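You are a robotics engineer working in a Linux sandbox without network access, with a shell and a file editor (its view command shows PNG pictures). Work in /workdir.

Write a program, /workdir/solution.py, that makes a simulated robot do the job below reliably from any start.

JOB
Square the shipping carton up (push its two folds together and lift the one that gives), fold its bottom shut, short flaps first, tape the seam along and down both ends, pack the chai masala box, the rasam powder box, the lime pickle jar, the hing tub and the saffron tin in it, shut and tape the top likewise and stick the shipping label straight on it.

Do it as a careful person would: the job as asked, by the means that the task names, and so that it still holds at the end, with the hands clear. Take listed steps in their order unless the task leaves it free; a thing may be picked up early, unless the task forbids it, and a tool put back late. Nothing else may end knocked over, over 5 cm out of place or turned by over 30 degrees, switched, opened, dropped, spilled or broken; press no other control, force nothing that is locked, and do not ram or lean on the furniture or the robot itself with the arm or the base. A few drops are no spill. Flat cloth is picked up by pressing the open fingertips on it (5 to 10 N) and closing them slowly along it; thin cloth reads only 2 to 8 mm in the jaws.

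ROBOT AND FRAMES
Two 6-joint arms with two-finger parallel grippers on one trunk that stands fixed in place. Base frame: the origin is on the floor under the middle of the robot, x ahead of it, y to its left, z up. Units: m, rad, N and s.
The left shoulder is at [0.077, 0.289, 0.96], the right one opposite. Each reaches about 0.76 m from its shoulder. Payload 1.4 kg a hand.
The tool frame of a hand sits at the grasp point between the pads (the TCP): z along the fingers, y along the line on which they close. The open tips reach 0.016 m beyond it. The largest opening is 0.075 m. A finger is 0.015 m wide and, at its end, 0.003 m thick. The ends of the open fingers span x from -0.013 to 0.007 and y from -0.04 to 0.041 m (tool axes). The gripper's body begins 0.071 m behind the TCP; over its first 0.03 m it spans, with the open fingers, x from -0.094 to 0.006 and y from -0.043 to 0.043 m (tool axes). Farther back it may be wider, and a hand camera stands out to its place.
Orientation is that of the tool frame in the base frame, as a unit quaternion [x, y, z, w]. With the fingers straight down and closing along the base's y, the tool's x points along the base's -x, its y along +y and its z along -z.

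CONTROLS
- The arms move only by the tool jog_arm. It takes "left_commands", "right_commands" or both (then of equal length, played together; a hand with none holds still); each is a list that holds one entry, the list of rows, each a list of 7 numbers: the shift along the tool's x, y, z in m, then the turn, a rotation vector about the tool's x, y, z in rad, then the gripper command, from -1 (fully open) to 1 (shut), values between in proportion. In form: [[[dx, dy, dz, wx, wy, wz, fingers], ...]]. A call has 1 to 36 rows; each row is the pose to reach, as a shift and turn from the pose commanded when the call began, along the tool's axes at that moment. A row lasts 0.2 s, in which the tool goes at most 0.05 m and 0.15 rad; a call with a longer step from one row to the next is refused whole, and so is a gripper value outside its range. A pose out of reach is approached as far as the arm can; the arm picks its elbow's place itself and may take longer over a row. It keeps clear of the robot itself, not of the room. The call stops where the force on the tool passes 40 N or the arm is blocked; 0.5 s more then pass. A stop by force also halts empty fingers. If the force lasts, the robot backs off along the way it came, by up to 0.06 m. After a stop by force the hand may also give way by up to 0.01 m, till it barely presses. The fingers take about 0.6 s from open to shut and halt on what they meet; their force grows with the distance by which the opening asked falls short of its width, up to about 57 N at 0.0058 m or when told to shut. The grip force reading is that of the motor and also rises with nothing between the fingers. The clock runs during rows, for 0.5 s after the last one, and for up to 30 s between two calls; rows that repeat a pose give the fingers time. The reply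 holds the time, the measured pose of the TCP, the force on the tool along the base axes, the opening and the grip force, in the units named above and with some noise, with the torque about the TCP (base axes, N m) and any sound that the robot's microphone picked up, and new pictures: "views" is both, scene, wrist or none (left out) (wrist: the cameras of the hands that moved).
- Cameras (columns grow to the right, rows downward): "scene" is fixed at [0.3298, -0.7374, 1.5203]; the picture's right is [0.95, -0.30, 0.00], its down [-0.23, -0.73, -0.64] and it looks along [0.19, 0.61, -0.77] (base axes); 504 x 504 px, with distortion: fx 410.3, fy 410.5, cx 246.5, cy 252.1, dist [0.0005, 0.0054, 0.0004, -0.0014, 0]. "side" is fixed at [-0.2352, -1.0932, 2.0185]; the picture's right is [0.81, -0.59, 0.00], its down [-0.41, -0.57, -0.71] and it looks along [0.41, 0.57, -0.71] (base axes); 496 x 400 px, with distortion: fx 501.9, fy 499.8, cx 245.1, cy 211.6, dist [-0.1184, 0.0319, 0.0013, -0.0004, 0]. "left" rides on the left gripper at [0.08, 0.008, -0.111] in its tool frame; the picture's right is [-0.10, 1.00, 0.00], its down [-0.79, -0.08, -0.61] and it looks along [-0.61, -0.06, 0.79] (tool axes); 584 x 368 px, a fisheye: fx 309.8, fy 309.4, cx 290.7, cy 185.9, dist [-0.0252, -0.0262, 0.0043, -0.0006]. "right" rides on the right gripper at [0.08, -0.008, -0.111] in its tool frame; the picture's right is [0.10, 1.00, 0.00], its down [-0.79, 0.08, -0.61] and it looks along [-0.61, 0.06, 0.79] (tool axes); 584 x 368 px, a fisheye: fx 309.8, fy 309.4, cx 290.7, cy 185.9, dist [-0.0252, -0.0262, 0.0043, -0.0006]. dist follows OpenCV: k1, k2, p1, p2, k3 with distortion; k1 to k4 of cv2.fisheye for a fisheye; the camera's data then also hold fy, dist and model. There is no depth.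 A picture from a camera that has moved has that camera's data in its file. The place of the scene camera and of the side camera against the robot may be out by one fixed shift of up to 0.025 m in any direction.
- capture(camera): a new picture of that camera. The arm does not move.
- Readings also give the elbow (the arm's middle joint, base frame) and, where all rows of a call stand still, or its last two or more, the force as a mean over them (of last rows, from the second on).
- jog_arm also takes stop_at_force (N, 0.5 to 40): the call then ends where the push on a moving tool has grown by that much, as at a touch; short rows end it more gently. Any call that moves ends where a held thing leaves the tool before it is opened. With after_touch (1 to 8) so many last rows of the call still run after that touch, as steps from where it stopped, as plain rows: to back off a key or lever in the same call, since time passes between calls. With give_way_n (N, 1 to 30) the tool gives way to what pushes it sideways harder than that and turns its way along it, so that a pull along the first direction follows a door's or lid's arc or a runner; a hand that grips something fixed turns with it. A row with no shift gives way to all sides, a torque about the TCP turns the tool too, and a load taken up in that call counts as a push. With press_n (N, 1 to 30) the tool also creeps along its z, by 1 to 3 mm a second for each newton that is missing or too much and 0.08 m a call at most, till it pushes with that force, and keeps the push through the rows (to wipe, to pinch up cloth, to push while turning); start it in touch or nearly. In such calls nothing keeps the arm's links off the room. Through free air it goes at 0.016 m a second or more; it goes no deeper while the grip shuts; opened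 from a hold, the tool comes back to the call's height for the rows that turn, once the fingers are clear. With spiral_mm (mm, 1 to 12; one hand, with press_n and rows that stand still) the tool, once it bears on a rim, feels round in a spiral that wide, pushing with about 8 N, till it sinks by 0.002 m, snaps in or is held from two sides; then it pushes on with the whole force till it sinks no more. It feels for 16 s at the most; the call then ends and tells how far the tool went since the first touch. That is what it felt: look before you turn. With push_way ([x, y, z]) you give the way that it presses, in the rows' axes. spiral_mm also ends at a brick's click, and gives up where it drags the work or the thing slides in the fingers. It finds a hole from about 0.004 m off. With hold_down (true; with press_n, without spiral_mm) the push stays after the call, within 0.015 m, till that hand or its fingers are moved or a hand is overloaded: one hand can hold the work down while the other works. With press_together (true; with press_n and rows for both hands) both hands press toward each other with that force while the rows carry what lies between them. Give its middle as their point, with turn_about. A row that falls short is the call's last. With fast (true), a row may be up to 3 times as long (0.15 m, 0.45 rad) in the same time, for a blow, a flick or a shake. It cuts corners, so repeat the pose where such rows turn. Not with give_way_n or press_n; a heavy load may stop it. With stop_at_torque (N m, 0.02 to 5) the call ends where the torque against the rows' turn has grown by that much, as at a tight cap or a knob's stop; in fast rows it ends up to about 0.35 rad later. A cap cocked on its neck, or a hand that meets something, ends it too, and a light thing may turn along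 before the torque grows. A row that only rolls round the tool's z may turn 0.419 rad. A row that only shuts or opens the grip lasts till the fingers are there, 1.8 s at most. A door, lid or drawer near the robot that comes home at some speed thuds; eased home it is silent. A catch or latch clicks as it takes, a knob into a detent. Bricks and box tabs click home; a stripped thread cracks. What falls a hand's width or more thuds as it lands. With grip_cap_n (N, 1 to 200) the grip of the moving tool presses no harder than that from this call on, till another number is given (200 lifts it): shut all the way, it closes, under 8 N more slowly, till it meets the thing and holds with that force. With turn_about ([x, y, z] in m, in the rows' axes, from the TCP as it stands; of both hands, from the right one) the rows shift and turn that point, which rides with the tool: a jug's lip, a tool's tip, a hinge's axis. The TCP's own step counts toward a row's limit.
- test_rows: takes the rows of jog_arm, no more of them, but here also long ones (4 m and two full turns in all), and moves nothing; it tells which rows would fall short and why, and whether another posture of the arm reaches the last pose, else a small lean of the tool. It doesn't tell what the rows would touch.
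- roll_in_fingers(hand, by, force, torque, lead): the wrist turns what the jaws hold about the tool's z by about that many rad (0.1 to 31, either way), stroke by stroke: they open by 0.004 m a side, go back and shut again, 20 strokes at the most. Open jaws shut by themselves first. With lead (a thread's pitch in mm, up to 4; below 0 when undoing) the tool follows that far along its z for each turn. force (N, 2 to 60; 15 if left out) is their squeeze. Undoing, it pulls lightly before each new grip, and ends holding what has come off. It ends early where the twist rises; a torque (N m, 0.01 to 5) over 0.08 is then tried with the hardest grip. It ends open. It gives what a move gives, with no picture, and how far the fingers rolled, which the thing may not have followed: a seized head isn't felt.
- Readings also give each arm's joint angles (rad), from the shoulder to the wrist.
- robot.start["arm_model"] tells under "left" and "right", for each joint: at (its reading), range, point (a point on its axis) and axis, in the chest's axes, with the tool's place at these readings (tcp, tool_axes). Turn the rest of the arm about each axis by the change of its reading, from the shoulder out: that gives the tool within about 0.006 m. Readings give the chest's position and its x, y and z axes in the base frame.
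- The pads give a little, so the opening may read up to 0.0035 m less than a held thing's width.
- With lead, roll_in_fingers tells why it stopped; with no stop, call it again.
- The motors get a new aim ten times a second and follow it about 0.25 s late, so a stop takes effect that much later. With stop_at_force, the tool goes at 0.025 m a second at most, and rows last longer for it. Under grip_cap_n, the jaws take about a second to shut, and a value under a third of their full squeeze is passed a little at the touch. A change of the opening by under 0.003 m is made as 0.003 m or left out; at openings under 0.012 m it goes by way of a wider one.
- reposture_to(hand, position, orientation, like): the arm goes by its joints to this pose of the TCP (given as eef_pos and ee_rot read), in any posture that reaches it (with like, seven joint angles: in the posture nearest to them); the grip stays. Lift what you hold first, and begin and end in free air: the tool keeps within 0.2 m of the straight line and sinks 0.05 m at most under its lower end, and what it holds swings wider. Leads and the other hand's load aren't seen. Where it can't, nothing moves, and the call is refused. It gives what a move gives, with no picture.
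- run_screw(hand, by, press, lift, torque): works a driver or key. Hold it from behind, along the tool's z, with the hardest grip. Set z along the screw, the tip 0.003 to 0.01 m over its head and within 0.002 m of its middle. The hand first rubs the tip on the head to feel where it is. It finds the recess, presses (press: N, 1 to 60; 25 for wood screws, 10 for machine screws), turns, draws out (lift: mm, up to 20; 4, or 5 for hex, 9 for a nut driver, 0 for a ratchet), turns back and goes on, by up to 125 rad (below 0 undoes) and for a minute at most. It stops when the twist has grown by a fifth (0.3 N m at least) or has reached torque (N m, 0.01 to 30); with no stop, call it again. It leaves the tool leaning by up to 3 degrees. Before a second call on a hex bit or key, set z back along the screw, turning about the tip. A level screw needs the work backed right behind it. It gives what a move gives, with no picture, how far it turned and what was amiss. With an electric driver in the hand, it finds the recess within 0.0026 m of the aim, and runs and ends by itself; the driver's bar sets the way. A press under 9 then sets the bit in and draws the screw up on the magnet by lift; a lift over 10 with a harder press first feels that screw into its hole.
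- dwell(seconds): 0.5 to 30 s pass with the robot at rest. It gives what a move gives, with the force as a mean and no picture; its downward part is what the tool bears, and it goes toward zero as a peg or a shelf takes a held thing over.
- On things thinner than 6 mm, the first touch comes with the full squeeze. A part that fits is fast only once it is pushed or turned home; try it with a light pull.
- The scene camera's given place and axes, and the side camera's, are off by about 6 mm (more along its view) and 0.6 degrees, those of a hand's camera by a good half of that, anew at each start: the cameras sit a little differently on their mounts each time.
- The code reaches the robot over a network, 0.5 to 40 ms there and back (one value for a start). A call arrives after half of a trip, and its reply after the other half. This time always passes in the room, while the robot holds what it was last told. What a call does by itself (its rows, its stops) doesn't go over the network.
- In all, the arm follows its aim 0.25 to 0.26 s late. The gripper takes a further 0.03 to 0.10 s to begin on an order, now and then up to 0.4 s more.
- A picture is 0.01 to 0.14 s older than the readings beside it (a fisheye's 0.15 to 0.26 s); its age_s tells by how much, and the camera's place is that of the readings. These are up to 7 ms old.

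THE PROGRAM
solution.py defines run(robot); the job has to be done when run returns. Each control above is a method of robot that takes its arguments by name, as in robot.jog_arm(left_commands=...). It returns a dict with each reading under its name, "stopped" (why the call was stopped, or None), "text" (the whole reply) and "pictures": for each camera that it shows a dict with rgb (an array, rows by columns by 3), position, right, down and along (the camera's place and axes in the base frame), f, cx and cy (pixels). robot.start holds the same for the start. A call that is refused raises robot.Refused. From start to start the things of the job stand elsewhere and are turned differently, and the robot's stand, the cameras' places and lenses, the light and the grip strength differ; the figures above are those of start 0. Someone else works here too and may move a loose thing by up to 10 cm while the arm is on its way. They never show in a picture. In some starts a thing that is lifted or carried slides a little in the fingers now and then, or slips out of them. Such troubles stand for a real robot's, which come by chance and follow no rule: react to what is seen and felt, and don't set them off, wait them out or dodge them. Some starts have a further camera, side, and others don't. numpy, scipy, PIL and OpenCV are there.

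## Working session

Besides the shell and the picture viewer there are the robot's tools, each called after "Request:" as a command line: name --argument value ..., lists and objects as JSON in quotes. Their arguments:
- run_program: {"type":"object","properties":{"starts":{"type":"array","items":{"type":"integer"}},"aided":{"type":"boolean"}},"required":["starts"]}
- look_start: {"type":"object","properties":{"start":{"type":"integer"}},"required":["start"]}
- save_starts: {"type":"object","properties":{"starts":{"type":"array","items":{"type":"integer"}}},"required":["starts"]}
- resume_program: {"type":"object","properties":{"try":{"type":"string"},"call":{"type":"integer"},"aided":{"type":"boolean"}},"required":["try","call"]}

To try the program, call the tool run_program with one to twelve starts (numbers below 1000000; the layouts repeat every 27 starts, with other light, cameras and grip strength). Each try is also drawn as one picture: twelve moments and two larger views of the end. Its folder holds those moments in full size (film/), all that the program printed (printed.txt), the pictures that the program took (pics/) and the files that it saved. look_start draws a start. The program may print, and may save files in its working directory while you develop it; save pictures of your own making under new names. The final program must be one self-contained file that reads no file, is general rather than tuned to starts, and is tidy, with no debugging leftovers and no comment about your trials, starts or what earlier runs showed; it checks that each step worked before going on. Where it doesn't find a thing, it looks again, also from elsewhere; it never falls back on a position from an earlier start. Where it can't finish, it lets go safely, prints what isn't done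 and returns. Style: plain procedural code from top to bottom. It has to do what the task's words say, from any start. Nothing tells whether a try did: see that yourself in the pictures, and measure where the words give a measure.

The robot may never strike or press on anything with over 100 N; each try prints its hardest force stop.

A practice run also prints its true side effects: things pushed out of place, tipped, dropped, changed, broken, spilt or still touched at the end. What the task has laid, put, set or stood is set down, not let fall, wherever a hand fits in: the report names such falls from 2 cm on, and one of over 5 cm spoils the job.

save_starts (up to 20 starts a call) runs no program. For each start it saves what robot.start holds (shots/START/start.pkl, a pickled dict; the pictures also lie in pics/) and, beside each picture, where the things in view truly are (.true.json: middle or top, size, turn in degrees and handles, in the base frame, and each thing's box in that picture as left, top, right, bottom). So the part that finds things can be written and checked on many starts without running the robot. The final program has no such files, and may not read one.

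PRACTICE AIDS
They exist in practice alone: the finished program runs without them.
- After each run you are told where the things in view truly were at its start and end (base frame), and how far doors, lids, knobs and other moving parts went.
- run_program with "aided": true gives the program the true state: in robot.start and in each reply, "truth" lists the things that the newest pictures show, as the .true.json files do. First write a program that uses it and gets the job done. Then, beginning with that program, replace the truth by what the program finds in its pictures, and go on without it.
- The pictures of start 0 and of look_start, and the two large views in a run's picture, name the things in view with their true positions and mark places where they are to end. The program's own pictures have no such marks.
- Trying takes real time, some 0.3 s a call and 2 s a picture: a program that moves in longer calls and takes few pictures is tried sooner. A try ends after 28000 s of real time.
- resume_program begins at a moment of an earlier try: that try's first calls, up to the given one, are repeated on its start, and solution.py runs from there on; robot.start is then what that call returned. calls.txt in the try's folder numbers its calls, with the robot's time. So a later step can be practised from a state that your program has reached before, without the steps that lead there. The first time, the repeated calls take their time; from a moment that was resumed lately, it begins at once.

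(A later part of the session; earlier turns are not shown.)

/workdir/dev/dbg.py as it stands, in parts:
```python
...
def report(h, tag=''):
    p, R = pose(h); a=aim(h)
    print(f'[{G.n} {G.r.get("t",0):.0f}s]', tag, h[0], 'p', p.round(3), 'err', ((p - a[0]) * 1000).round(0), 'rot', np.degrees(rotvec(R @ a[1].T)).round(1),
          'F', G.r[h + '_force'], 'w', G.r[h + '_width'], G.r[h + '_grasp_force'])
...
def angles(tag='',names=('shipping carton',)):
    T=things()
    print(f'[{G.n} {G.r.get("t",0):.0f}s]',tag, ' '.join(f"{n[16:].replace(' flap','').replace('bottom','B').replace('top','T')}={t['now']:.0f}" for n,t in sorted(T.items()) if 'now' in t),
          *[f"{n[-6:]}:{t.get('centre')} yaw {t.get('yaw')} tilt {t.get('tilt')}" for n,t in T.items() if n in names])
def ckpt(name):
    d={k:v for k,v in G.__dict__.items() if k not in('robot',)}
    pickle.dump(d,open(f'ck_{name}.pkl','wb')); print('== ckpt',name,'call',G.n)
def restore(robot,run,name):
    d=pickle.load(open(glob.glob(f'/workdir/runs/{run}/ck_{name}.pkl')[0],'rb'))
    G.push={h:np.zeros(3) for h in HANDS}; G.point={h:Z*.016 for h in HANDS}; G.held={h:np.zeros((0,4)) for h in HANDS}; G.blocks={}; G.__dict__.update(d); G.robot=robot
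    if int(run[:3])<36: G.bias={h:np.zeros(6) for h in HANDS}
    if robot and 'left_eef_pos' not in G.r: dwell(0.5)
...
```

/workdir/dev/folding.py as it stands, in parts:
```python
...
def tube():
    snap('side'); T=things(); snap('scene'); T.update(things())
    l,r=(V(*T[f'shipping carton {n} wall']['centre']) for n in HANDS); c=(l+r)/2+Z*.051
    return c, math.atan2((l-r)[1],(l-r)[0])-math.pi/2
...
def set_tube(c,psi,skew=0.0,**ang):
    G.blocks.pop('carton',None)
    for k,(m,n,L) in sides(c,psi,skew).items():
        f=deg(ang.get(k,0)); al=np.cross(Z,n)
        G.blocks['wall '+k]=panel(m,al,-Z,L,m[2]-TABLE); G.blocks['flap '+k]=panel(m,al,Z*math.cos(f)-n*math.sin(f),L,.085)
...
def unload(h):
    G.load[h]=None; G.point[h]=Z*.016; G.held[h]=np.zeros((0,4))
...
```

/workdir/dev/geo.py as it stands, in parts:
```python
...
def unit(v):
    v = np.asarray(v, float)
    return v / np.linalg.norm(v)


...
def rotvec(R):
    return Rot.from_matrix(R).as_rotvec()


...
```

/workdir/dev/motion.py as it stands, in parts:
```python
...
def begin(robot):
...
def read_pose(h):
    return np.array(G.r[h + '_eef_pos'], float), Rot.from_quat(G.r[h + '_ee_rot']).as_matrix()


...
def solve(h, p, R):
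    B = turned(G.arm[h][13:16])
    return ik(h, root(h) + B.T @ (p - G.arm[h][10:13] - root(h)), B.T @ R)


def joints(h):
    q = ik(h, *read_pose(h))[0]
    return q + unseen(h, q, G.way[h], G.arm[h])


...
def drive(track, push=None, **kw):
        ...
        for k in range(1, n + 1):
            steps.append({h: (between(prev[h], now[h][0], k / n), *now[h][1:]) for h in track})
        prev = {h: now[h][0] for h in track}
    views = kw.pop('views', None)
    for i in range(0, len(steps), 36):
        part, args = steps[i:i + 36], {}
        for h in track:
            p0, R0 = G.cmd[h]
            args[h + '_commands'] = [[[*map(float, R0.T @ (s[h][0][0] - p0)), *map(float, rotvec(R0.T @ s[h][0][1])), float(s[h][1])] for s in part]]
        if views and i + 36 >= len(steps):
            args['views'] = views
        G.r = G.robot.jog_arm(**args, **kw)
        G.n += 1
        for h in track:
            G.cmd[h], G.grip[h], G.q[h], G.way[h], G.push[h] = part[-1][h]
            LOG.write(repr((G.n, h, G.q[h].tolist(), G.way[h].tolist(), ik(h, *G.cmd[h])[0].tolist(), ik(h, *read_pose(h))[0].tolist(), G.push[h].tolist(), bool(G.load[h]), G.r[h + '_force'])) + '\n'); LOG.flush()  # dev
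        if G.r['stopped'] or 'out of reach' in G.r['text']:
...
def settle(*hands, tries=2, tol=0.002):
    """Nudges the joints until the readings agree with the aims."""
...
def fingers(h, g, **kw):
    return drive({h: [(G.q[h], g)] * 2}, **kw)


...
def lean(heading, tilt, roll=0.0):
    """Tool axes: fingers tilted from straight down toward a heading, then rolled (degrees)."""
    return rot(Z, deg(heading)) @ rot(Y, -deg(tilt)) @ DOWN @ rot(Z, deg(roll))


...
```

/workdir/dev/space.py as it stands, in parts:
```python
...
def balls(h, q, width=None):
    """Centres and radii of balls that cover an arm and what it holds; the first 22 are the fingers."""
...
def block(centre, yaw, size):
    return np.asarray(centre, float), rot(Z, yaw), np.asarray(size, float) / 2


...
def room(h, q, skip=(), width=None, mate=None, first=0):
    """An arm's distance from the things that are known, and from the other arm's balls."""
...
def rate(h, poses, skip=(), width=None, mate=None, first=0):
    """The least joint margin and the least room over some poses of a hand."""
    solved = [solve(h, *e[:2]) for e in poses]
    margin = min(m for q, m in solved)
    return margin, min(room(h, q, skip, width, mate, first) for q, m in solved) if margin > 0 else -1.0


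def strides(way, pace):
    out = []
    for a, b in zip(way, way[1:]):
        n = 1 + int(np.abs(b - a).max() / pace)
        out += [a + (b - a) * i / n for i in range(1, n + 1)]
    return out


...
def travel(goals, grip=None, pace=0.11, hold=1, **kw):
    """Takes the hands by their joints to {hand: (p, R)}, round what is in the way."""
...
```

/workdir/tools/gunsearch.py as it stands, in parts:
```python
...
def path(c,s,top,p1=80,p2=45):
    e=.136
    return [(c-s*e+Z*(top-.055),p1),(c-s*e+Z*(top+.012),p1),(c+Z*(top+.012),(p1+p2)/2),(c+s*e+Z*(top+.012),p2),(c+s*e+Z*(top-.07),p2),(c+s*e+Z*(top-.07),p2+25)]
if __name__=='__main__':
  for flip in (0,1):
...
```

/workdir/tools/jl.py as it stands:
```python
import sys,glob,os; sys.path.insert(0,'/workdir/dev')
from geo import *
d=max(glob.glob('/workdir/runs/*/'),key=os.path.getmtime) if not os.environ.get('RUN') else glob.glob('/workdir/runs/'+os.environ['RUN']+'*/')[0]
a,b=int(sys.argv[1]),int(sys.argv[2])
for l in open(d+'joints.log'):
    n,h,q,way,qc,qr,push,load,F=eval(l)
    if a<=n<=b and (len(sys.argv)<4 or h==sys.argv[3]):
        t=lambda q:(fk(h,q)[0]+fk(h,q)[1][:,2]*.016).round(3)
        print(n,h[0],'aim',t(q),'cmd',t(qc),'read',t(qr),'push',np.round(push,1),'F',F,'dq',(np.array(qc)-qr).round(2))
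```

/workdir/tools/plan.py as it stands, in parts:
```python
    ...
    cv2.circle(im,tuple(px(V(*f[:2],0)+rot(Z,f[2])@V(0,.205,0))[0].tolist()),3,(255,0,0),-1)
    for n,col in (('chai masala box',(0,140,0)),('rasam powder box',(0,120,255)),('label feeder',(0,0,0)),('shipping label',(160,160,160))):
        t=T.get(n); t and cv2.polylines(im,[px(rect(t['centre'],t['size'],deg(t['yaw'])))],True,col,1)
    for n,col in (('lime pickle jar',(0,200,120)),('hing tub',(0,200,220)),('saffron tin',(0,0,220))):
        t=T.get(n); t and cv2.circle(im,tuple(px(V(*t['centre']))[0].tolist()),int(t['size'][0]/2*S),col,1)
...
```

```bash
cd /workdir && cat > tools/s1.py <<'EOF'
import sys; sys.path.insert(0,'/workdir/dev')
from taping import *
restore(None,'067_start5','up'); G.blocks={'table':G.blocks['table']}
for h,c,ang in (('left',(.42,-.10),{}),('left',(.42,-.10),{'left':-45}),('left',(.42,-.10),{'left':-45,'near':-45}),('right',(.42,-.10),{})):
  c=V(*c,.843); set_tube(c,0,**ang)
  for zg,w in ((.068,.05),(.034,.058)):
    print(h,c,ang,zg)
    for v in (.05,.025,0,-.025,-.05):
        row=[]
        for u in (.08,.04,0,-.04,-.08):
            best=(-1,)
            for hd in range(-180,180,10):
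                for t in range(-40,50,5):
                    R=lean(hd,t); p=V(c[0]+v,c[1]+u,.748+zg)
                    q,m=solve(h,p,R)
                    if m<.15: continue
                    best=max(best,(round(room(h,q,('table',),w)*1000),hd,t)) if best[0]!=-1 or len(best)>1 else (round(room(h,q,('table',),w)*1000),hd,t)
            row.append(str(best))
        print('   ',*['%-20s'%r for r in row])
EOF
time python3 tools/s1.py
```

```text
left [ 0.42  -0.1    0.843] {} 0.068
    (7, -140, -20)       (7, -150, -20)       (-4, -160, -25)      (-8, -40, 45)        (-8, -40, 45)       
    (13, -110, 5)        (5, -90, 35)         (-4, -50, 30)        (11, -60, 45)        (10, -90, 45)       
    (16, -90, 10)        (5, 10, 40)          (5, 10, 40)          (15, -70, 30)        (19, -90, 45)       
    (13, -70, 5)         (8, 10, 15)          (8, 60, -10)         (15, 60, -15)        (10, -90, 45)       
    (5, -40, -5)         (16, 0, 5)           (14, 10, 5)          (5, 50, -20)         (3, 60, -25)        
left [ 0.42  -0.1    0.843] {} 0.034
    (0, -140, -30)       (-2, -150, -10)      (-8, -30, 35)        (-8, -30, 35)        (-10, -40, 45)      
    (4, -90, 15)         (1, -90, 20)         (-5, 0, 25)          (8, -60, 45)         (6, -70, 45)        
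    (4, -90, 15)         (1, -90, 20)         (2, -60, 15)         (15, -70, 30)        (19, -90, 45)       
    (4, -90, 15)         (1, 0, 10)           (2, 60, -5)          (6, -90, 30)         (6, -90, 45)        
    (-3, -50, -5)        (3, 10, 0)           (2, 20, 0)           (-1, 60, -25)        (-1, 60, -30)       
left [ 0.42  -0.1    0.843] {'left': -45} 0.068
    (7, -140, -20)       (7, -150, -20)       (-4, -160, -25)      (-8, -40, 45)        (-8, -40, 45)       
    (16, -120, 0)        (5, -100, 15)        (8, -100, 25)        (11, -60, 45)        (10, -90, 45)       
    (16, -100, 0)        (17, -80, 10)        (21, -80, 20)        (25, -80, 30)        (19, -90, 45)       
    (16, -60, 0)         (11, -80, 5)         (13, 60, -15)        (15, 60, -15)        (10, -90, 45)       
    (6, -30, -5)         (16, 0, 5)           (14, 10, 5)          (5, 50, -20)         (3, 60, -25)        
left [ 0.42  -0.1    0.843] {'left': -45} 0.034
    (0, -140, -30)       (-2, -150, -10)      (-8, -30, 35)        (-8, -30, 35)        (-10, -40, 45)      
    (11, -120, -10)      (3, -50, 45)         (-3, -80, 20)        (8, -60, 45)         (6, -70, 45)        
    (5, -90, 25)         (8, -110, 5)         (13, -70, 15)        (17, -80, 25)        (19, -90, 45)       
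    (5, -90, 25)         (8, -70, 5)          (7, -80, 10)         (6, -90, 30)         (6, -90, 45)        
    (-3, -50, -5)        (3, 10, 0)           (2, 20, 0)           (-1, 60, -25)        (-1, 60, -30)       
left [ 0.42  -0.1    0.843] {'left': -45, 'near': -45} 0.068
    (8, -150, -25)       (9, -150, -25)       (11, -160, -25)      (-8, -40, 45)        (-8, -40, 45)       
    (16, -120, 0)        (7, -150, -15)       (8, -100, 25)        (11, -60, 45)        (10, -90, 45)       
    (21, -110, -5)       (21, -110, 10)       (21, -80, 20)        (25, -80, 30)        (19, -90, 45)       
    (18, -70, 0)         (22, 50, 10)         (23, 60, 0)          (21, -110, 30)       (16, -90, 45)       
    (7, -40, -5)         (21, 10, -5)         (10, 30, 0)          (5, 50, -15)         (3, 60, -25)        
left [ 0.42  -0.1    0.843] {'left': -45, 'near': -45} 0.034
    (3, -140, -35)       (3, -150, -35)       (-1, -160, -30)      (-8, -30, 35)        (-10, -40, 45)      
    (11, -120, -10)      (3, 10, 45)          (3, 10, 45)          (8, -60, 45)         (6, -70, 45)        
    (5, -90, 25)         (9, -110, 5)         (13, -70, 15)        (17, -80, 25)        (19, -90, 45)       
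    (5, -90, 25)         (12, -50, 5)         (14, 60, 0)          (13, -120, 35)       (11, -100, 45)      
    (2, -40, -5)         (0, 0, 10)           (6, 40, -10)         (2, 50, -15)         (-1, 60, -30)       
right [ 0.42  -0.1    0.843] {} 0.068
    (-8, 40, 45)         (-6, 140, 10)        (7, 140, -20)        (7, 140, -20)        (5, 130, -20)       
    (10, 90, 45)         (11, 60, 45)         (13, 100, -5)        (20, 110, -15)       (17, 110, -30)      
    (19, 90, 45)         (15, 110, 30)        (16, 100, 0)         (18, 100, -15)       (16, 100, -25)      
    (16, -80, -25)       (16, -80, -20)       (13, 80, -5)         (15, 80, -15)        (14, 80, -25)       
    (5, -40, -5)         (16, 0, 5)           (16, 0, 5)           (16, 0, 5)           (5, 40, -5)         
right [ 0.42  -0.1    0.843] {} 0.034
    (-10, 40, 45)        (-8, 30, 35)         (-7, 140, 0)         (0, 140, -30)        (0, 130, -30)       
    (6, 70, 45)          (8, 60, 45)          (4, 110, -5)         (13, 120, -15)       (11, 110, -35)      
    (15, 90, 45)         (15, 90, 20)         (15, 100, 0)         (15, -70, 30)        (6, -70, 45)        
    (6, 90, 45)          (10, -80, -20)       (10, 70, 0)          (8, 80, -15)         (8, 80, -35)        
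    (-3, -50, -5)        (3, 10, 0)           (3, 10, 0)           (3, 10, 0)           (-1, 60, -30)       
real	0m24.639s
user	0m24.009s
sys	0m0.076s
```

```bash
cd /workdir && cat > dev/packing.py <<'EOF'
from taping import *
# length, breadth, height, round
GOODS={'chai masala box':(.056,.034,.075,False),'rasam powder box':(.056,.034,.075,False),'lime pickle jar':(.052,.052,.07,True),
       'hing tub':(.04,.04,.062,True),'saffron tin':(.046,.046,.036,True)}
def set_good(name,p,yaw,floor=TABLE):
    a,b,H,rnd=GOODS[name]; G.blocks[name]=block((p[0],p[1],floor+H/2),yaw,(a*(.92 if rnd else 1),b*(.92 if rnd else 1),H))
def hold_height(name): return GOODS[name][2]-.012
def good_balls(name,R,turn):
    a,b,H,rnd=GOODS[name]; r=min(b,H)/2; zg=hold_height(name)
    P=[V(x*math.cos(turn),x*math.sin(turn),z-zg) for x in {-(a-b)/2,(a-b)/2} for z in (r,H-r)]
    return np.array([(*(p@R),b/2) for p in P])
def grip_for(w): return max(-1.0,1-w/.0375)
def picks(name,p,yaw,tilts):
    a,b,H,rnd=GOODS[name]; out=[]
    for hd in (np.arange(-180,180,15) if rnd else math.degrees(yaw)+np.arange(4)*90):
        w=a if rnd or abs(math.cos(deg(hd)-yaw))<.5 else b
        for t in tilts:
            P=V(p[0],p[1],TABLE+hold_height(name)); R=lean(hd,t)
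            up=unit(Z-R[:,2]*.5)
            m,r=rate('left',[(P,R),(P+up*.05,R)],(name,),min(.075,w+.02))
            if m>.1: out.append((min(m,.3)*.05+min(r,.02),hd,t,w,m,r))
    return sorted(out,reverse=True)
def pick(name,p,yaw,hd,t,w):
    h='left'; P=V(p[0],p[1],TABLE+hold_height(name)); R=lean(hd,t); up=unit(Z-R[:,2]*.5)
    travel({h:(P+up*.05,R)},grip=grip_for(w+.024)); settle(h)
    go({h:[(P,R)]},step=.012); settle(h); fingers(h,1.0,grip_cap_n=25); report(h,'grip')
    G.blocks.pop(name); G.held[h]=good_balls(name,R,yaw); G.load[h]=(.1,np.zeros(3))
    go({h:[(P+Z*.03,R)]},step=.012); report(h,'lift')
def entry(name,c,psi,v,u,hd,t):
    A=rot(Z,psi); P=V(c[0],c[1],TABLE+.008+hold_height(name))+A@V(v,u,0); hd+=math.degrees(psi); mid=A@V(-v*.6,np.clip(u,-.07,.07)-u,0)
    top=P+mid+Z*.2; t2=next(k for k in range(t,80,3) if solve('left',top,lean(hd,k))[1]>.2 or k>75)
    t1=next(k for k in range(t,80,2) if solve('left',P+mid+Z*.11,lean(hd,k))[1]>.15 or k>75)
    return [(top,lean(hd,t2)),(P+mid+Z*.11,lean(hd,t1)),(P+mid*.7+Z*.05,lean(hd,t)),(P+Z*.012,lean(hd,t)),(P,lean(hd,t))]
def put(name,way,w):
    h='left'
    travel({h:way[0]}); settle(h); go({h:way[1:-1]},step=.015); settle(h); report(h,'low')
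    go({h:[(way[-1][0]-Z*.002,way[-1][1])]*2},step=.006); report(h,'down'); unload(h)
    fingers(h,grip_for(w+.012)); go({h:[(way[-1][0]+Z*.025,way[-1][1])]+way[2::-1]},step=.02,views='scene')
EOF
cat > solution.py <<'EOF'
import sys; sys.path.insert(0, '/workdir/dev')
from packing import *
def run(robot):
    restore(robot,'067_start5','up'); c,psi=G.box; c=c+Z*.051
    for n in ('chai','rasam','jar','hing','saf'): G.blocks.pop(n)
    set_tube(c,psi)
    where={'chai masala box':((.479,.19),-68),'rasam powder box':((.322,.137),82),'lime pickle jar':((.588,.282),0),'hing tub':((.658,.027),0),'saffron tin':((.469,.352),0)}
    for n,(p,y) in where.items(): set_good(n,p,deg(y))
    plan=[('hing tub',.03,-.088,-80,45),('saffron tin',-.027,-.086,-95,45),('lime pickle jar',0,-.03,-80,32),('chai masala box',.03,.078,-100,8),('rasam powder box',-.03,.078,-80,8)]
    if robot: travel({'right':(V(.33,-.42,1.0),lean(-10,25))})
    for n,v,u,hd,t in plan:
        p,y=where[n]; y=deg(y); L=picks(n,p,y,(t-5,t,t+5,t+10))
        if not GOODS[n][3]: L=[e for e in L if e[3]<.04] or L
        print(n,np.round(L[:3],3)); _,phd,pt,w,_,_=L[0]
        if robot: pick(n,p,y,phd,pt,w)
        else: G.blocks.pop(n); G.held['left']=good_balls(n,lean(phd,pt),y)
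        way=entry(n,c,psi,v,u,hd,int(np.clip(pt,t-5,t+2))); print([np.round(rate('left',[e],('table',),w+.012),3).tolist() for e in way])
        if robot: put(n,way,w); angles(n,(n,'shipping carton'))
        unload('left'); set_good(n,way[-1][0],y+deg(hd-phd)+psi,TABLE+.008)
    if robot: travel({'left':(V(.35,.2,1.0),lean(-20,25))},views='scene'); fingers('left',-1,grip_cap_n=200); G.box=(c,psi); ckpt('packed')
if __name__=='__main__': run(None)
EOF
python3 solution.py
```

```text
hing tub [[  0.023   0.     50.      0.04    0.476   0.008]
 [  0.02    0.     55.      0.04    0.681   0.005]
 [  0.018 -15.     45.      0.04    0.371   0.003]]
[[0.285, 0.045], [0.661, 0.025], [0.743, 0.019], [0.601, 0.004], [0.615, 0.004]]
saffron tin [[ 0.025 60.    50.     0.046  0.749  0.01 ]
 [ 0.025 45.    50.     0.046  0.8    0.01 ]
 [ 0.025 30.    50.     0.046  0.674  0.01 ]]
[[0.375, 0.041], [0.678, 0.025], [0.801, -0.002], [0.821, -0.001], [0.827, -0.008]]
lime pickle jar [[ 0.035 60.    32.     0.052  0.513  0.021]
 [ 0.035 60.    27.     0.052  0.42   0.032]
 [ 0.035 45.    27.     0.052  0.635  0.029]]
[[0.422, 0.068], [0.239, 0.029], [0.591, -0.003], [0.693, -0.003], [0.716, -0.003]]
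chai masala box [[  0.035 -68.     18.      0.034   0.69    0.033]
 [  0.035 -68.     13.      0.034   0.605   0.031]
 [  0.035 -68.      8.      0.034   0.517   0.029]]
[[0.289, 0.051], [0.199, 0.02], [0.15, 0.012], [0.287, 0.006], [0.335, 0.006]]
rasam powder box [[  0.035 262.     18.      0.034   0.809   0.047]
 [  0.035 262.     13.      0.034   0.776   0.047]
 [  0.035 262.      8.      0.034   0.739   0.047]]
[[0.278, 0.043], [0.225, 0.017], [0.376, 0.01], [0.567, 0.006], [0.604, 0.006]]
```

Request:
resume_program --try "067_start5" --call 181 --aided true

```text
start 5: the program ran to its end; ended at 596 s after 88 calls; force stops 2, the hardest at 40 N; side effects: none; picture: runs/068_start5/film.png
truly, at the start (base frame, m): shipping carton middle [0.478, -0.105, 0.742], turned -90.0 degrees; chai masala box middle [0.479, 0.19, 0.777], turned -68.0 degrees; shipping carton inside top [0.433, -0.105, 0.828], turned -90.0 degrees; rasam powder box middle [0.333, 0.112, 0.777], turned 81.0 degrees; lime pickle jar middle [0.588, 0.282, 0.775], turned -138.0 degrees; hing tub middle [0.658, 0.027, 0.771], turned -71.0 degrees; saffron tin middle [0.469, 0.352, 0.758], turned 96.0 degrees; shipping label middle [0.603, 0.14, 0.815], turned -90.0 degrees; shipping carton left bottom flap middle [0.388, -0.07, 0.749], turned to 0.0 degrees (shut 90.0, open 0.0); shipping carton front bottom flap middle [0.384, -0.105, 0.742], turned to 0.0 degrees (shut 90.0, open 0.0); shipping carton left wall middle [0.478, -0.07, 0.749], turned to 2.0 degrees (shut 90.0, open 0.0); shipping carton back bottom flap middle [0.384, -0.275, 0.752], turned to 0.0 degrees (shut 90.0, open 0.0); shipping carton right bottom flap middle [0.388, -0.31, 0.745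], turned to -0.0 degrees (shut 90.0, open 0.0); shipping carton back wall middle [0.478, -0.275, 0.752], turned to 178.0 degrees (shut 90.0, open 0.0); label feeder middle [0.629, 0.14, 0.777], turned -90.0 degrees; shipping carton left top flap middle [0.568, -0.07, 0.749], turned to 0.0 degrees (shut 90.0, open 0.0)
truly, at the end (base frame, m): shipping carton middle [0.495, -0.072, 0.792], turned -87.0 degrees; chai masala box middle [0.495, 0.172, 0.777], turned -70.0 degrees; shipping carton inside top [0.409, -0.076, 0.748], turned -87.0 degrees; rasam powder box middle [0.374, -0.022, 0.775], turned 87.0 degrees; lime pickle jar middle [0.399, -0.087, 0.779], turned 84.0 degrees; hing tub middle [0.448, -0.169, 0.778], turned -151.0 degrees; saffron tin middle [0.385, -0.171, 0.765], turned -57.0 degrees; shipping label middle [0.603, 0.14, 0.815], turned -90.0 degrees; shipping carton left top flap middle [0.404, 0.025, 0.877], turned to 27.6 degrees (shut 90.0, open 0.0); shipping carton left wall middle [0.403, 0.045, 0.792], turned to 89.4 degrees (shut 90.0, open 0.0); shipping carton right top flap middle [0.414, -0.198, 0.882], turned to 0.5 degrees (shut 90.0, open 0.0); shipping carton back top flap middle [0.321, -0.081, 0.886], turned to -1.5 degrees (shut 90.0, open 0.0); shipping carton right wall middle [0.414, -0.198, 0.792], turned to 89.4 degrees (shut 90.0, open 0.0); shipping carton left bottom flap middle [0.405, 0.002, 0.745], turned to 89.7 degrees (shut 90.0, open 0.0); shipping carton front top flap middle [0.495, -0.072, 0.886], turned to 0.7 degrees (shut 90.0, open 0.0); red tape gun middle [0.53, -0.56, 0.769], turned 39.0 degrees
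truly, parts that move: shipping carton left bottom flap turns from 90 (shut) to 0 (open) degrees: 0 at the start, 0 to 89.9 on the way, 89.7 at the end; shipping carton front bottom flap turns from 90 (shut) to 0 (open) degrees: 0 at the start, 0 to 90.2 on the way, 89.9 at the end; shipping carton left wall turns from 90 (shut) to 0 (open) degrees: 2 at the start, 2 to 89.5 on the way, 89.4 at the end; shipping carton back bottom flap turns from 90 (shut) to 0 (open) degrees: 0 at the start, 0 to 90.2 on the way, 90 at the end; shipping carton right bottom flap turns from 90 (shut) to 0 (open) degrees: -0 at the start, -0 to 89.9 on the way, 89.7 at the end; shipping carton back wall turns from 90 (shut) to 0 (open) degrees: 178 at the start, 90.5 to 178 on the way, 90.6 at the end; shipping carton left top flap turns from 90 (shut) to 0 (open) degrees: 0 at the start, 0 to 57.1 on the way, 27.6 at the end; shipping carton right wall turns from 90 (shut) to 0 (open) degrees: 89.5 at the start, 89.4 to 89.5 on the way, 89.4 at the end
6.] rot [-3.6 -1.3  0.4] F [-1.6, 3.3, 19.2] w 0.0513 20.9
[234 532s] lime pickle jar back T=-2 back wall=91 front B=90 front T=1 left B=90 left T=20 left wall=89 right T=0 right wall=89 carton:[0.486, -0.119, 0.792] yaw -86.0 tilt 90 le jar:[0.393, -0.136, 0.778] yaw 79.0 tilt 0
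chai masala box [[  0.035 -68.     18.      0.034   0.69    0.033]
 [  0.035 -68.     13.      0.034   0.605   0.031]
 [  0.035 -68.      8.      0.034   0.517   0.029]]
   stopped: stopped in row 4 (left hand): the force on the tool passed its limit at 40 N (the readings are from after the stop); the commanded pose is now the measured one []
[240 542s] grip l p [0.347 0.224 0.759] err [-0. -0. -0.] rot [-0.  -0.  -0.2] F [1.1, -0.1, -0.7] w 0.041 0.1
[241 545s] lift l p [0.484 0.19  0.836] err [ 5. -0.  3.] rot [ 0.  -1.2 -0.1] F [-5.9, 2.1, 0.0] w 0.0 31.4
[[0.289, 0.051], [0.199, 0.02], [0.15, 0.012], [0.287, 0.006], [0.335, 0.006]]
[247 556s] low l p [ 0.433 -0.041  0.817] err [ 0.  6. -6.] rot [0.8 0.8 0. ] F [0.7, 0.9, -3.3] w 0.0 31.8
[248 558s] down l p [ 0.434 -0.043  0.809] err [2. 4. 0.] rot [ 0.2  0.2 -0. ] F [5.6, -5.1, 1.0] w 0.0 31.5
[250 562s] chai masala box back T=-1 back wall=91 front B=90 front T=1 left B=90 left T=28 left wall=89 right T=0 right wall=89 carton:[0.496, -0.073, 0.792] yaw -88.0 tilt 90 la box:[0.495, 0.172, 0.777] yaw -70.0 tilt 0
rasam powder box [[  0.035 262.     18.      0.034   0.809   0.047]
 [  0.035 262.     13.      0.034   0.776   0.047]
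 [  0.035 262.      8.      0.034   0.739   0.047]]
[257 573s] grip l p [0.322 0.135 0.804] err [-0. -2.  1.] rot [-0.4  0.2 -0.4] F [-3.4, 1.3, 1.3] w 0.0329 23.6
[258 574s] lift l p [0.324 0.134 0.835] err [ 2. -3.  2.] rot [-1.  -0.7 -0.4] F [-0.4, -0.2, -3.2] w 0.0329 23.6
[[0.278, 0.043], [0.225, 0.017], [0.376, 0.01], [0.567, 0.006], [0.604, 0.006]]
[264 586s] low l p [ 0.381 -0.065  0.84 ] err [  8. -15.  17.] rot [-4.1 -2.5 -0.8] F [-3.2, 3.8, 27.7] w 0.0335 28.6
[265 588s] down l p [ 0.382 -0.067  0.833] err [  9. -17.  24.] rot [-4.5 -1.9 -0.8] F [-1.8, 3.1, 27.2] w 0.0332 28.4
   stopped: stopped in row 2 (left hand): the force on the tool passed its limit at 40 N (the readings are from after the stop); the commanded pose is now the measured one []
[267 592s] rasam powder box back B=90 back T=-2 back wall=91 front T=1 left B=90 left T=28 left wall=89 right T=0 right wall=89 carton:[0.495, -0.072, 0.792] yaw -87.0 tilt 90 er box:[0.374, -0.022, 0.775] yaw 87.0 tilt 90
== ckpt packed call 269
```

```bash
cd /workdir && grep -v '^ *\[ \|^\[\[' runs/068_start5/printed.txt | head -24 | cut -c1-230
```

```text
hing tub [[  0.023   0.     50.      0.04    0.476   0.008]
[189 440s] grip l p [0.651 0.029 0.775] err [ -7.   2. -15.] rot [0.3 1.9 0.4] F [-7.4, 4.8, 1.9] w 0.0394 20.0
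[190 441s] lift l p [0.655 0.027 0.814] err [-3.  0. -6.] rot [-0.4  0.6  0.5] F [0.1, -0.1, -4.3] w 0.0394 23.8
[196 453s] low l p [ 0.444 -0.212  0.81 ] err [1. 0. 0.] rot [ 0.1 -0.1 -0.4] F [-7.8, 8.8, -0.6] w 0.0394 22.8
[197 454s] down l p [ 0.441 -0.21   0.793] err [-2.  2. -3.] rot [ 0.3  0.1 -0.5] F [0.4, -0.8, 2.0] w 0.0394 24.3
[199 459s] hing tub back T=0 back wall=90 front B=90 front T=1 left T=-0 right B=90 right T=0 right wall=90 carton:[0.495, -0.121, 0.792] yaw -87.0 tilt 90 ng tub:[0.442, -0.219, 0.778] yaw -148.0 tilt 0
saffron tin [[ 0.025 60.    50.     0.046  0.749  0.01 ]
[206 473s] grip l p [0.472 0.349 0.766] err [ 3. -3.  2.] rot [-0.6 -0.4 -0.4] F [0.7, 0.0, -0.1] w 0.0451 22.6
[207 474s] lift l p [0.475 0.349 0.807] err [ 6. -3. 13.] rot [-0.6 -1.9 -0.4] F [-0.8, 0.8, -4.3] w 0.0451 23.3
[213 488s] low l p [ 0.384 -0.213  0.782] err [-2.  0. -2.] rot [0.5 0.2 0.5] F [-4.6, 6.8, 3.4] w 0.0451 22.0
[214 490s] down l p [ 0.386 -0.218  0.781] err [-0. -5. 11.] rot [-1.2 -0.5  0.8] F [0.9, 0.9, 7.2] w 0.0451 21.5
[216 494s] saffron tin back B=90 back T=-0 back wall=90 front T=1 left T=-0 right B=90 right T=0 right wall=90 carton:[0.49, -0.123, 0.792] yaw -88.0 tilt 90 on tin:[0.379, -0.22, 0.765] yaw -58.0 tilt 0
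lime pickle jar [[ 0.035 60.    32.     0.052  0.513  0.021]
[223 509s] grip l p [0.583 0.281 0.796] err [-5. -1. -2.] rot [0.4 1.9 0. ] F [0.1, -0.4, 0.5] w 0.0513 21.6
[224 510s] lift l p [0.579 0.282 0.82 ] err [-9. -0. -8.] rot [ 0.4  2.2 -0.1] F [0.0, 1.2, -4.7] w 0.0513 22.2
   stopped: None ["left hand out of reach, approached as far as the arm can: row 30 (row 30: the arm can't take that pose from this posture; short by 0.019 m and 0.087 rad)"]
   note 225 ["left hand out of reach, approached as far as the arm can: row 30 (row 30: the arm can't take that pose from this posture; short by 0.019 m and 0.087 rad)"]
[231 526s] low l p [ 0.401 -0.135  0.811] err [-9. 21. -7.] rot [-2.2 -1.7  0.1] F [-7.7, 8.2, 13.9] w 0.0513 20.8
[232 528s] down l p [ 0.4   -0.135  0.81 ] err [-9. 21.  6.] rot [-3.6 -1.3  0.4] F [-1.6, 3.3, 19.2] w 0.0513 20.9
[234 532s] lime pickle jar back T=-2 back wall=91 front B=90 front T=1 left B=90 left T=20 left wall=89 right T=0 right wall=89 carton:[0.486, -0.119, 0.792] yaw -86.0 tilt 90 le jar:[0.393, -0.136, 0.778] yaw 79.0 tilt 0
chai masala box [[  0.035 -68.     18.      0.034   0.69    0.033]
   stopped: stopped in row 4 (left hand): the force on the tool passed its limit at 40 N (the readings are from after the stop); the commanded pose is now the measured one []
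[240 542s] grip l p [0.347 0.224 0.759] err [-0. -0. -0.] rot [-0.  -0.  -0.2] F [1.1, -0.1, -0.7] w 0.041 0.1
[241 545s] lift l p [0.484 0.19  0.836] err [ 5. -0.  3.] rot [ 0.  -1.2 -0.1] F [-5.9, 2.1, 0.0] w 0.0 31.4
```

View /workdir/runs/068_start5/film.png

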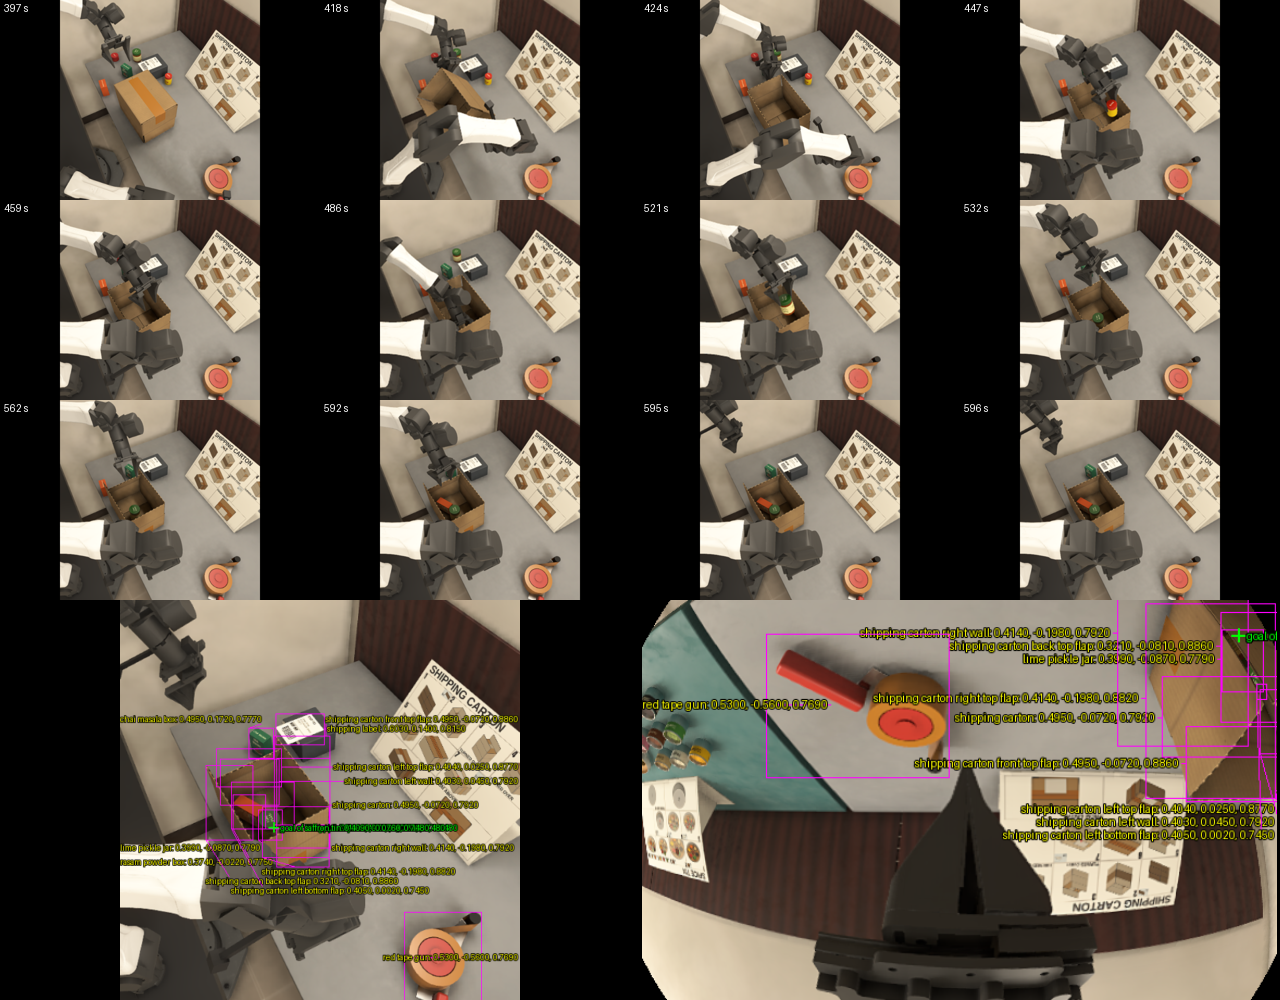

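```bash
cd /workdir && python3 tools/jl.py 182 191 left; python3 tools/jl.py 224 240 left; python3 - <<'EOF'
import numpy as np
for l in open('/workdir/runs/068_start5/joints.log'):
    n,h,q,way,qc,qr,push,load,F=eval(l)
    if n in(182,183,224,225,226,227,234,235,236,237): print(n,h,np.round(q,2),np.round(qc,2),np.round(qr,2))
EOF
sed -n 235,238p runs/068_start5/calls.txt | cut -c1-600
```

```text
183 l aim [0.661 0.023 0.827] cmd [0.659 0.023 0.819] read [0.643 0.047 0.814] push [0. 0. 0.] F [-7.9, 5.7, 1.2] dq [ 0.01  0.07 -0.12 -0.01 -0.01  0.04]
184 l aim [0.661 0.023 0.827] cmd [0.661 0.004 0.824] read [0.656 0.03  0.822] push [0. 0. 0.] F [-6.2, 3.7, 1.2] dq [ 0.02  0.06 -0.12  0.03 -0.04  0.03]
185 l aim [0.661 0.023 0.827] cmd [0.659 0.    0.859] read [0.649 0.027 0.82 ] push [0. 0. 0.] F [5.9, -2.0, -1.9] dq [ 0.02 -0.02 -0.08  0.01 -0.04  0.03]
186 l aim [0.674 0.023 0.779] cmd [0.676 0.019 0.774] read [0.667 0.036 0.787] push [0. 0. 0.] F [-6.8, 1.8, 3.3] dq [ 0.01  0.1  -0.15  0.03 -0.04  0.01]
187 l aim [0.674 0.023 0.779] cmd [0.669 0.005 0.761] read [0.67  0.028 0.778] push [0. 0. 0.] F [-9.5, 5.9, 3.7] dq [ 0.02  0.12 -0.2   0.1  -0.04  0.05]
188 l aim [0.674 0.023 0.779] cmd [0.666 0.004 0.761] read [0.669 0.026 0.778] push [0. 0. 0.] F [-10.8, 6.2, 2.7] dq [ 0.02  0.13 -0.22  0.12 -0.04  0.05]
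189 l aim [0.674 0.023 0.779] cmd [0.666 0.004 0.761] read [0.66  0.029 0.763] push [0. 0. 0.] F [-7.4, 4.8, 1.9] dq [ 0.02  0.11 -0.21  0.09 -0.03  0.04]
190 l aim [0.675 0.023 0.809] cmd [ 0.68  -0.001  0.855] read [0.665 0.026 0.804] push [0. 0. 0.] F [0.1, -0.1, -4.3] dq [ 0.02  0.01 -0.16  0.05 -0.03  0.03]
191 l aim [ 0.431 -0.21   0.989] cmd [ 0.428 -0.218  0.987] read [ 0.427 -0.203  0.969] push [0. 0. 0.] F [-3.7, 4.1, -0.8] dq [ 0.01 -0.09  0.17 -0.17 -0.04 -0.02]
224 l aim [0.597 0.286 0.814] cmd [0.601 0.264 0.839] read [0.578 0.288 0.809] push [0. 0. 0.] F [0.0, 1.2, -4.7] dq [ 0.02 -0.02 -0.08  0.   -0.05  0.02]
225 l aim [ 0.41  -0.16   1.031] cmd [ 0.414 -0.158  1.016] read [ 0.421 -0.065  1.043] push [0. 0. 0.] F [-2.5, 3.0, -2.7] dq [ 0.07 -0.03  0.28 -0.41 -0.27 -0.38]
226 l aim [ 0.416 -0.17   0.995] cmd [ 0.419 -0.167  0.979] read [ 0.416 -0.065  0.981] push [0. 0. 0.] F [-2.6, 0.6, -4.8] dq [ 0.06  0.14 -0.14 -0.22 -0.27 -0.37]
227 l aim [ 0.416 -0.17   0.995] cmd [ 0.403 -0.247  0.987] read [ 0.446 -0.134  1.002] push [0. 0. 0.] F [-4.1, 3.2, -1.9] dq [ 0.1   0.25 -0.27 -0.09 -0.31 -0.33]
228 l aim [ 0.416 -0.17   0.995] cmd [ 0.358 -0.269  0.973] read [ 0.421 -0.182  0.988] push [0. 0. 0.] F [-8.5, 8.5, -7.0] dq [ 0.1   0.24 -0.3   0.01 -0.29 -0.32]
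229 l aim [ 0.415 -0.167  0.805] cmd [ 0.399 -0.168  0.786] read [ 0.372 -0.06   0.814] push [0. 0. 0.] F [3.6, -4.2, -1.0] dq [ 0.07  0.3  -0.4  -0.08 -0.16 -0.38]
230 l aim [ 0.415 -0.167  0.805] cmd [ 0.39  -0.216  0.716] read [ 0.389 -0.117  0.796] push [0. 0. 0.] F [-7.9, 7.5, 14.0] dq [ 0.08  0.5  -0.62  0.11 -0.17 -0.43]
231 l aim [ 0.415 -0.167  0.805] cmd [ 0.395 -0.246  0.719] read [ 0.4   -0.139  0.795] push [0. 0. 0.] F [-7.7, 8.2, 13.9] dq [ 0.09  0.64 -0.94  0.28 -0.17 -0.42]
232 l aim [ 0.415 -0.168  0.791] cmd [ 0.39  -0.23   0.699] read [ 0.401 -0.14   0.794] push [0. 0. 0.] F [-1.6, 3.3, 19.2] dq [ 0.09  0.57 -0.75  0.22 -0.13 -0.4 ]
233 l aim [ 0.415 -0.168  0.791] cmd [ 0.387 -0.226  0.693] read [ 0.399 -0.131  0.765] push [0. 0. 0.] F [-1.0, 0.9, 11.9] dq [ 0.09  0.54 -0.77  0.26 -0.16 -0.39]
234 l aim [ 0.416 -0.17   0.995] cmd [ 0.41  -0.167  1.009] read [ 0.424 -0.088  1.024] push [0. 0. 0.] F [-0.9, 0.2, -3.4] dq [ 0.06  0.04  0.09 -0.27 -0.25 -0.33]
235 l aim [0.484 0.187 0.838] cmd [0.478 0.199 0.847] read [0.285 0.287 0.933] push [0. 0. 0.] F [2.1, -0.9, 2.0] dq [ 0.11  0.69 -0.52 -0.28 -0.16 -0.39]
236 l aim [0.484 0.187 0.838] cmd [0.576 0.117 0.749] read [0.394 0.274 0.821] push [0. 0. 0.] F [3.3, -1.5, 1.8] dq [ 0.19  0.77 -0.94  0.09 -0.2  -0.29]
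237 l aim [0.484 0.187 0.838] cmd [0.596 0.01  0.723] read [0.451 0.202 0.776] push [0. 0. 0.] F [-4.4, 2.4, 2.8] dq [ 0.2   0.87 -1.39  0.44 -0.2  -0.26]
238 l aim [0.485 0.182 0.788] cmd [0.529 0.081 0.745] read [0.375 0.217 0.807] push [0. 0. 0.] F [3.8, -0.8, -0.9] dq [ 0.16  0.69 -0.9   0.15 -0.14 -0.32]
239 l aim [0.485 0.182 0.788] cmd [0.499 0.081 0.623] read [0.338 0.222 0.744] push [0. 0. 0.] F [-0.2, 0.3, 3.5] dq [ 0.18  0.91 -1.26  0.36 -0.13 -0.4 ]
240 l aim [0.352 0.217 0.744] cmd [0.341 0.222 0.745] read [0.339 0.223 0.744] push [0. 0. 0.] F [1.1, -0.1, -0.7] dq [-0. -0. -0. -0. -0.  0.]
182 right [-0.46 -0.15  1.91  0.96  1.45 -0.26] [-0.48 -0.17  1.93  0.92  1.47 -0.24] [-0.48 -0.17  1.91  0.92  1.42 -0.21]
183 left [0.51 1.14 0.83 0.37 1.95 0.35] [0.53 1.17 0.81 0.38 2.01 0.39] [0.51 1.1  0.93 0.39 2.02 0.35]
224 left [0.13 1.02 0.92 0.96 2.08 1.11] [0.16 1.   0.87 1.03 2.06 1.16] [0.14 1.02 0.94 1.02 2.11 1.14]
225 left [ 0.86  0.82  0.56  1.05  1.3  -0.29] [ 0.85  0.83  0.58  1.04  1.3  -0.29] [0.78 0.86 0.3  1.45 1.57 0.09]
226 left [ 0.84  0.84  0.66  0.94  1.23 -0.37] [ 0.84  0.86  0.68  0.93  1.24 -0.36] [0.77 0.71 0.82 1.15 1.5  0.01]
227 left [ 0.84  0.84  0.66  0.94  1.23 -0.37] [ 0.89  0.98  0.57  0.75  0.99 -0.72] [ 0.79  0.73  0.84  0.84  1.3  -0.39]
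234 left [ 0.84  0.84  0.66  0.94  1.23 -0.37] [ 0.85  0.8   0.69  0.94  1.23 -0.38] [ 0.79  0.76  0.59  1.21  1.48 -0.05]
235 left [ 0.23  0.63  1.48  0.85  1.31 -0.93] [ 0.23  0.6   1.5   0.87  1.36 -0.93] [ 0.12 -0.09  2.02  1.15  1.52 -0.54]
236 left [ 0.23  0.63  1.48  0.85  1.31 -0.93] [ 0.3   1.02  1.2   0.6   1.23 -1.3 ] [ 0.11  0.25  2.14  0.52  1.43 -1.01]
237 left [ 0.23  0.63  1.48  0.85  1.31 -0.93] [ 0.43  1.4   0.55  0.82  1.14 -1.21] [ 0.23  0.54  1.94  0.38  1.34 -0.95]
235 535.5 s jog_arm
236 537.1 s jog_arm
237 538.4 s jog_arm
238 540.0 s jog_arm
```

View /workdir/start0/pics/000_side.png

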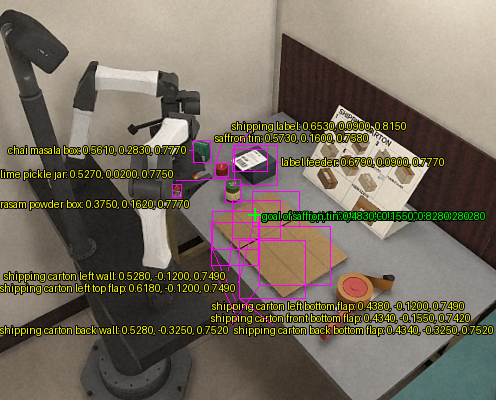

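```bash
cd /workdir
cat > solution.py <<'EOF'
import sys; sys.path.insert(0, '/workdir/dev')
from packing import *
def run(robot):
    begin(robot); rng=np.random.default_rng(1); out=[]
    for h in HANDS:
        p0,R0=G.cmd[h]; n=0
        while n<150:
            p=V(rng.uniform(.1,.36),rng.uniform(-.35,.35),rng.uniform(.78,1.2)); R=lean(rng.uniform(-110,110),rng.uniform(0,90),rng.uniform(-110,110))
            q,m=ik(h,p,R)
            if m<.3: continue
            P,r=balls(h,q); 
            if (P[:,0]-r)[np.abs(P[:,1])<.2].min(initial=1)>.17: continue
            q0=ik(h,p0,R0)[0]; rows=[]; qs=strides([q0,q],.12)
            if len(qs)>36: continue
            for x in qs:
                a,B=fk(h,x); rows.append([*map(float,R0.T@(a-p0)),*map(float,rotvec(R0.T@B)),-1.0])
            try: t=robot.test_rows(**{h+'_commands':[rows]})['text']
            except robot.Refused as e: t='refused '+str(e)
            out.append((h,qs,t)); n+=1
            if n<4: print(t)
    pickle.dump(out,open('probe.pkl','wb'))
    h='left'; p,R=read_pose(h); print(p,G.r['t'])
    r=robot.reposture_to(hand=h,position=list(p),orientation=G.r['left_ee_rot'],like=G.r['left_joint angles']); print(r['text'])
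    G.r=r; r=robot.reposture_to(hand=h,position=list(p+V(.05,0,0)),orientation=G.r['left_ee_rot']); print(r['text'])
EOF
```

```text
(no output)
```

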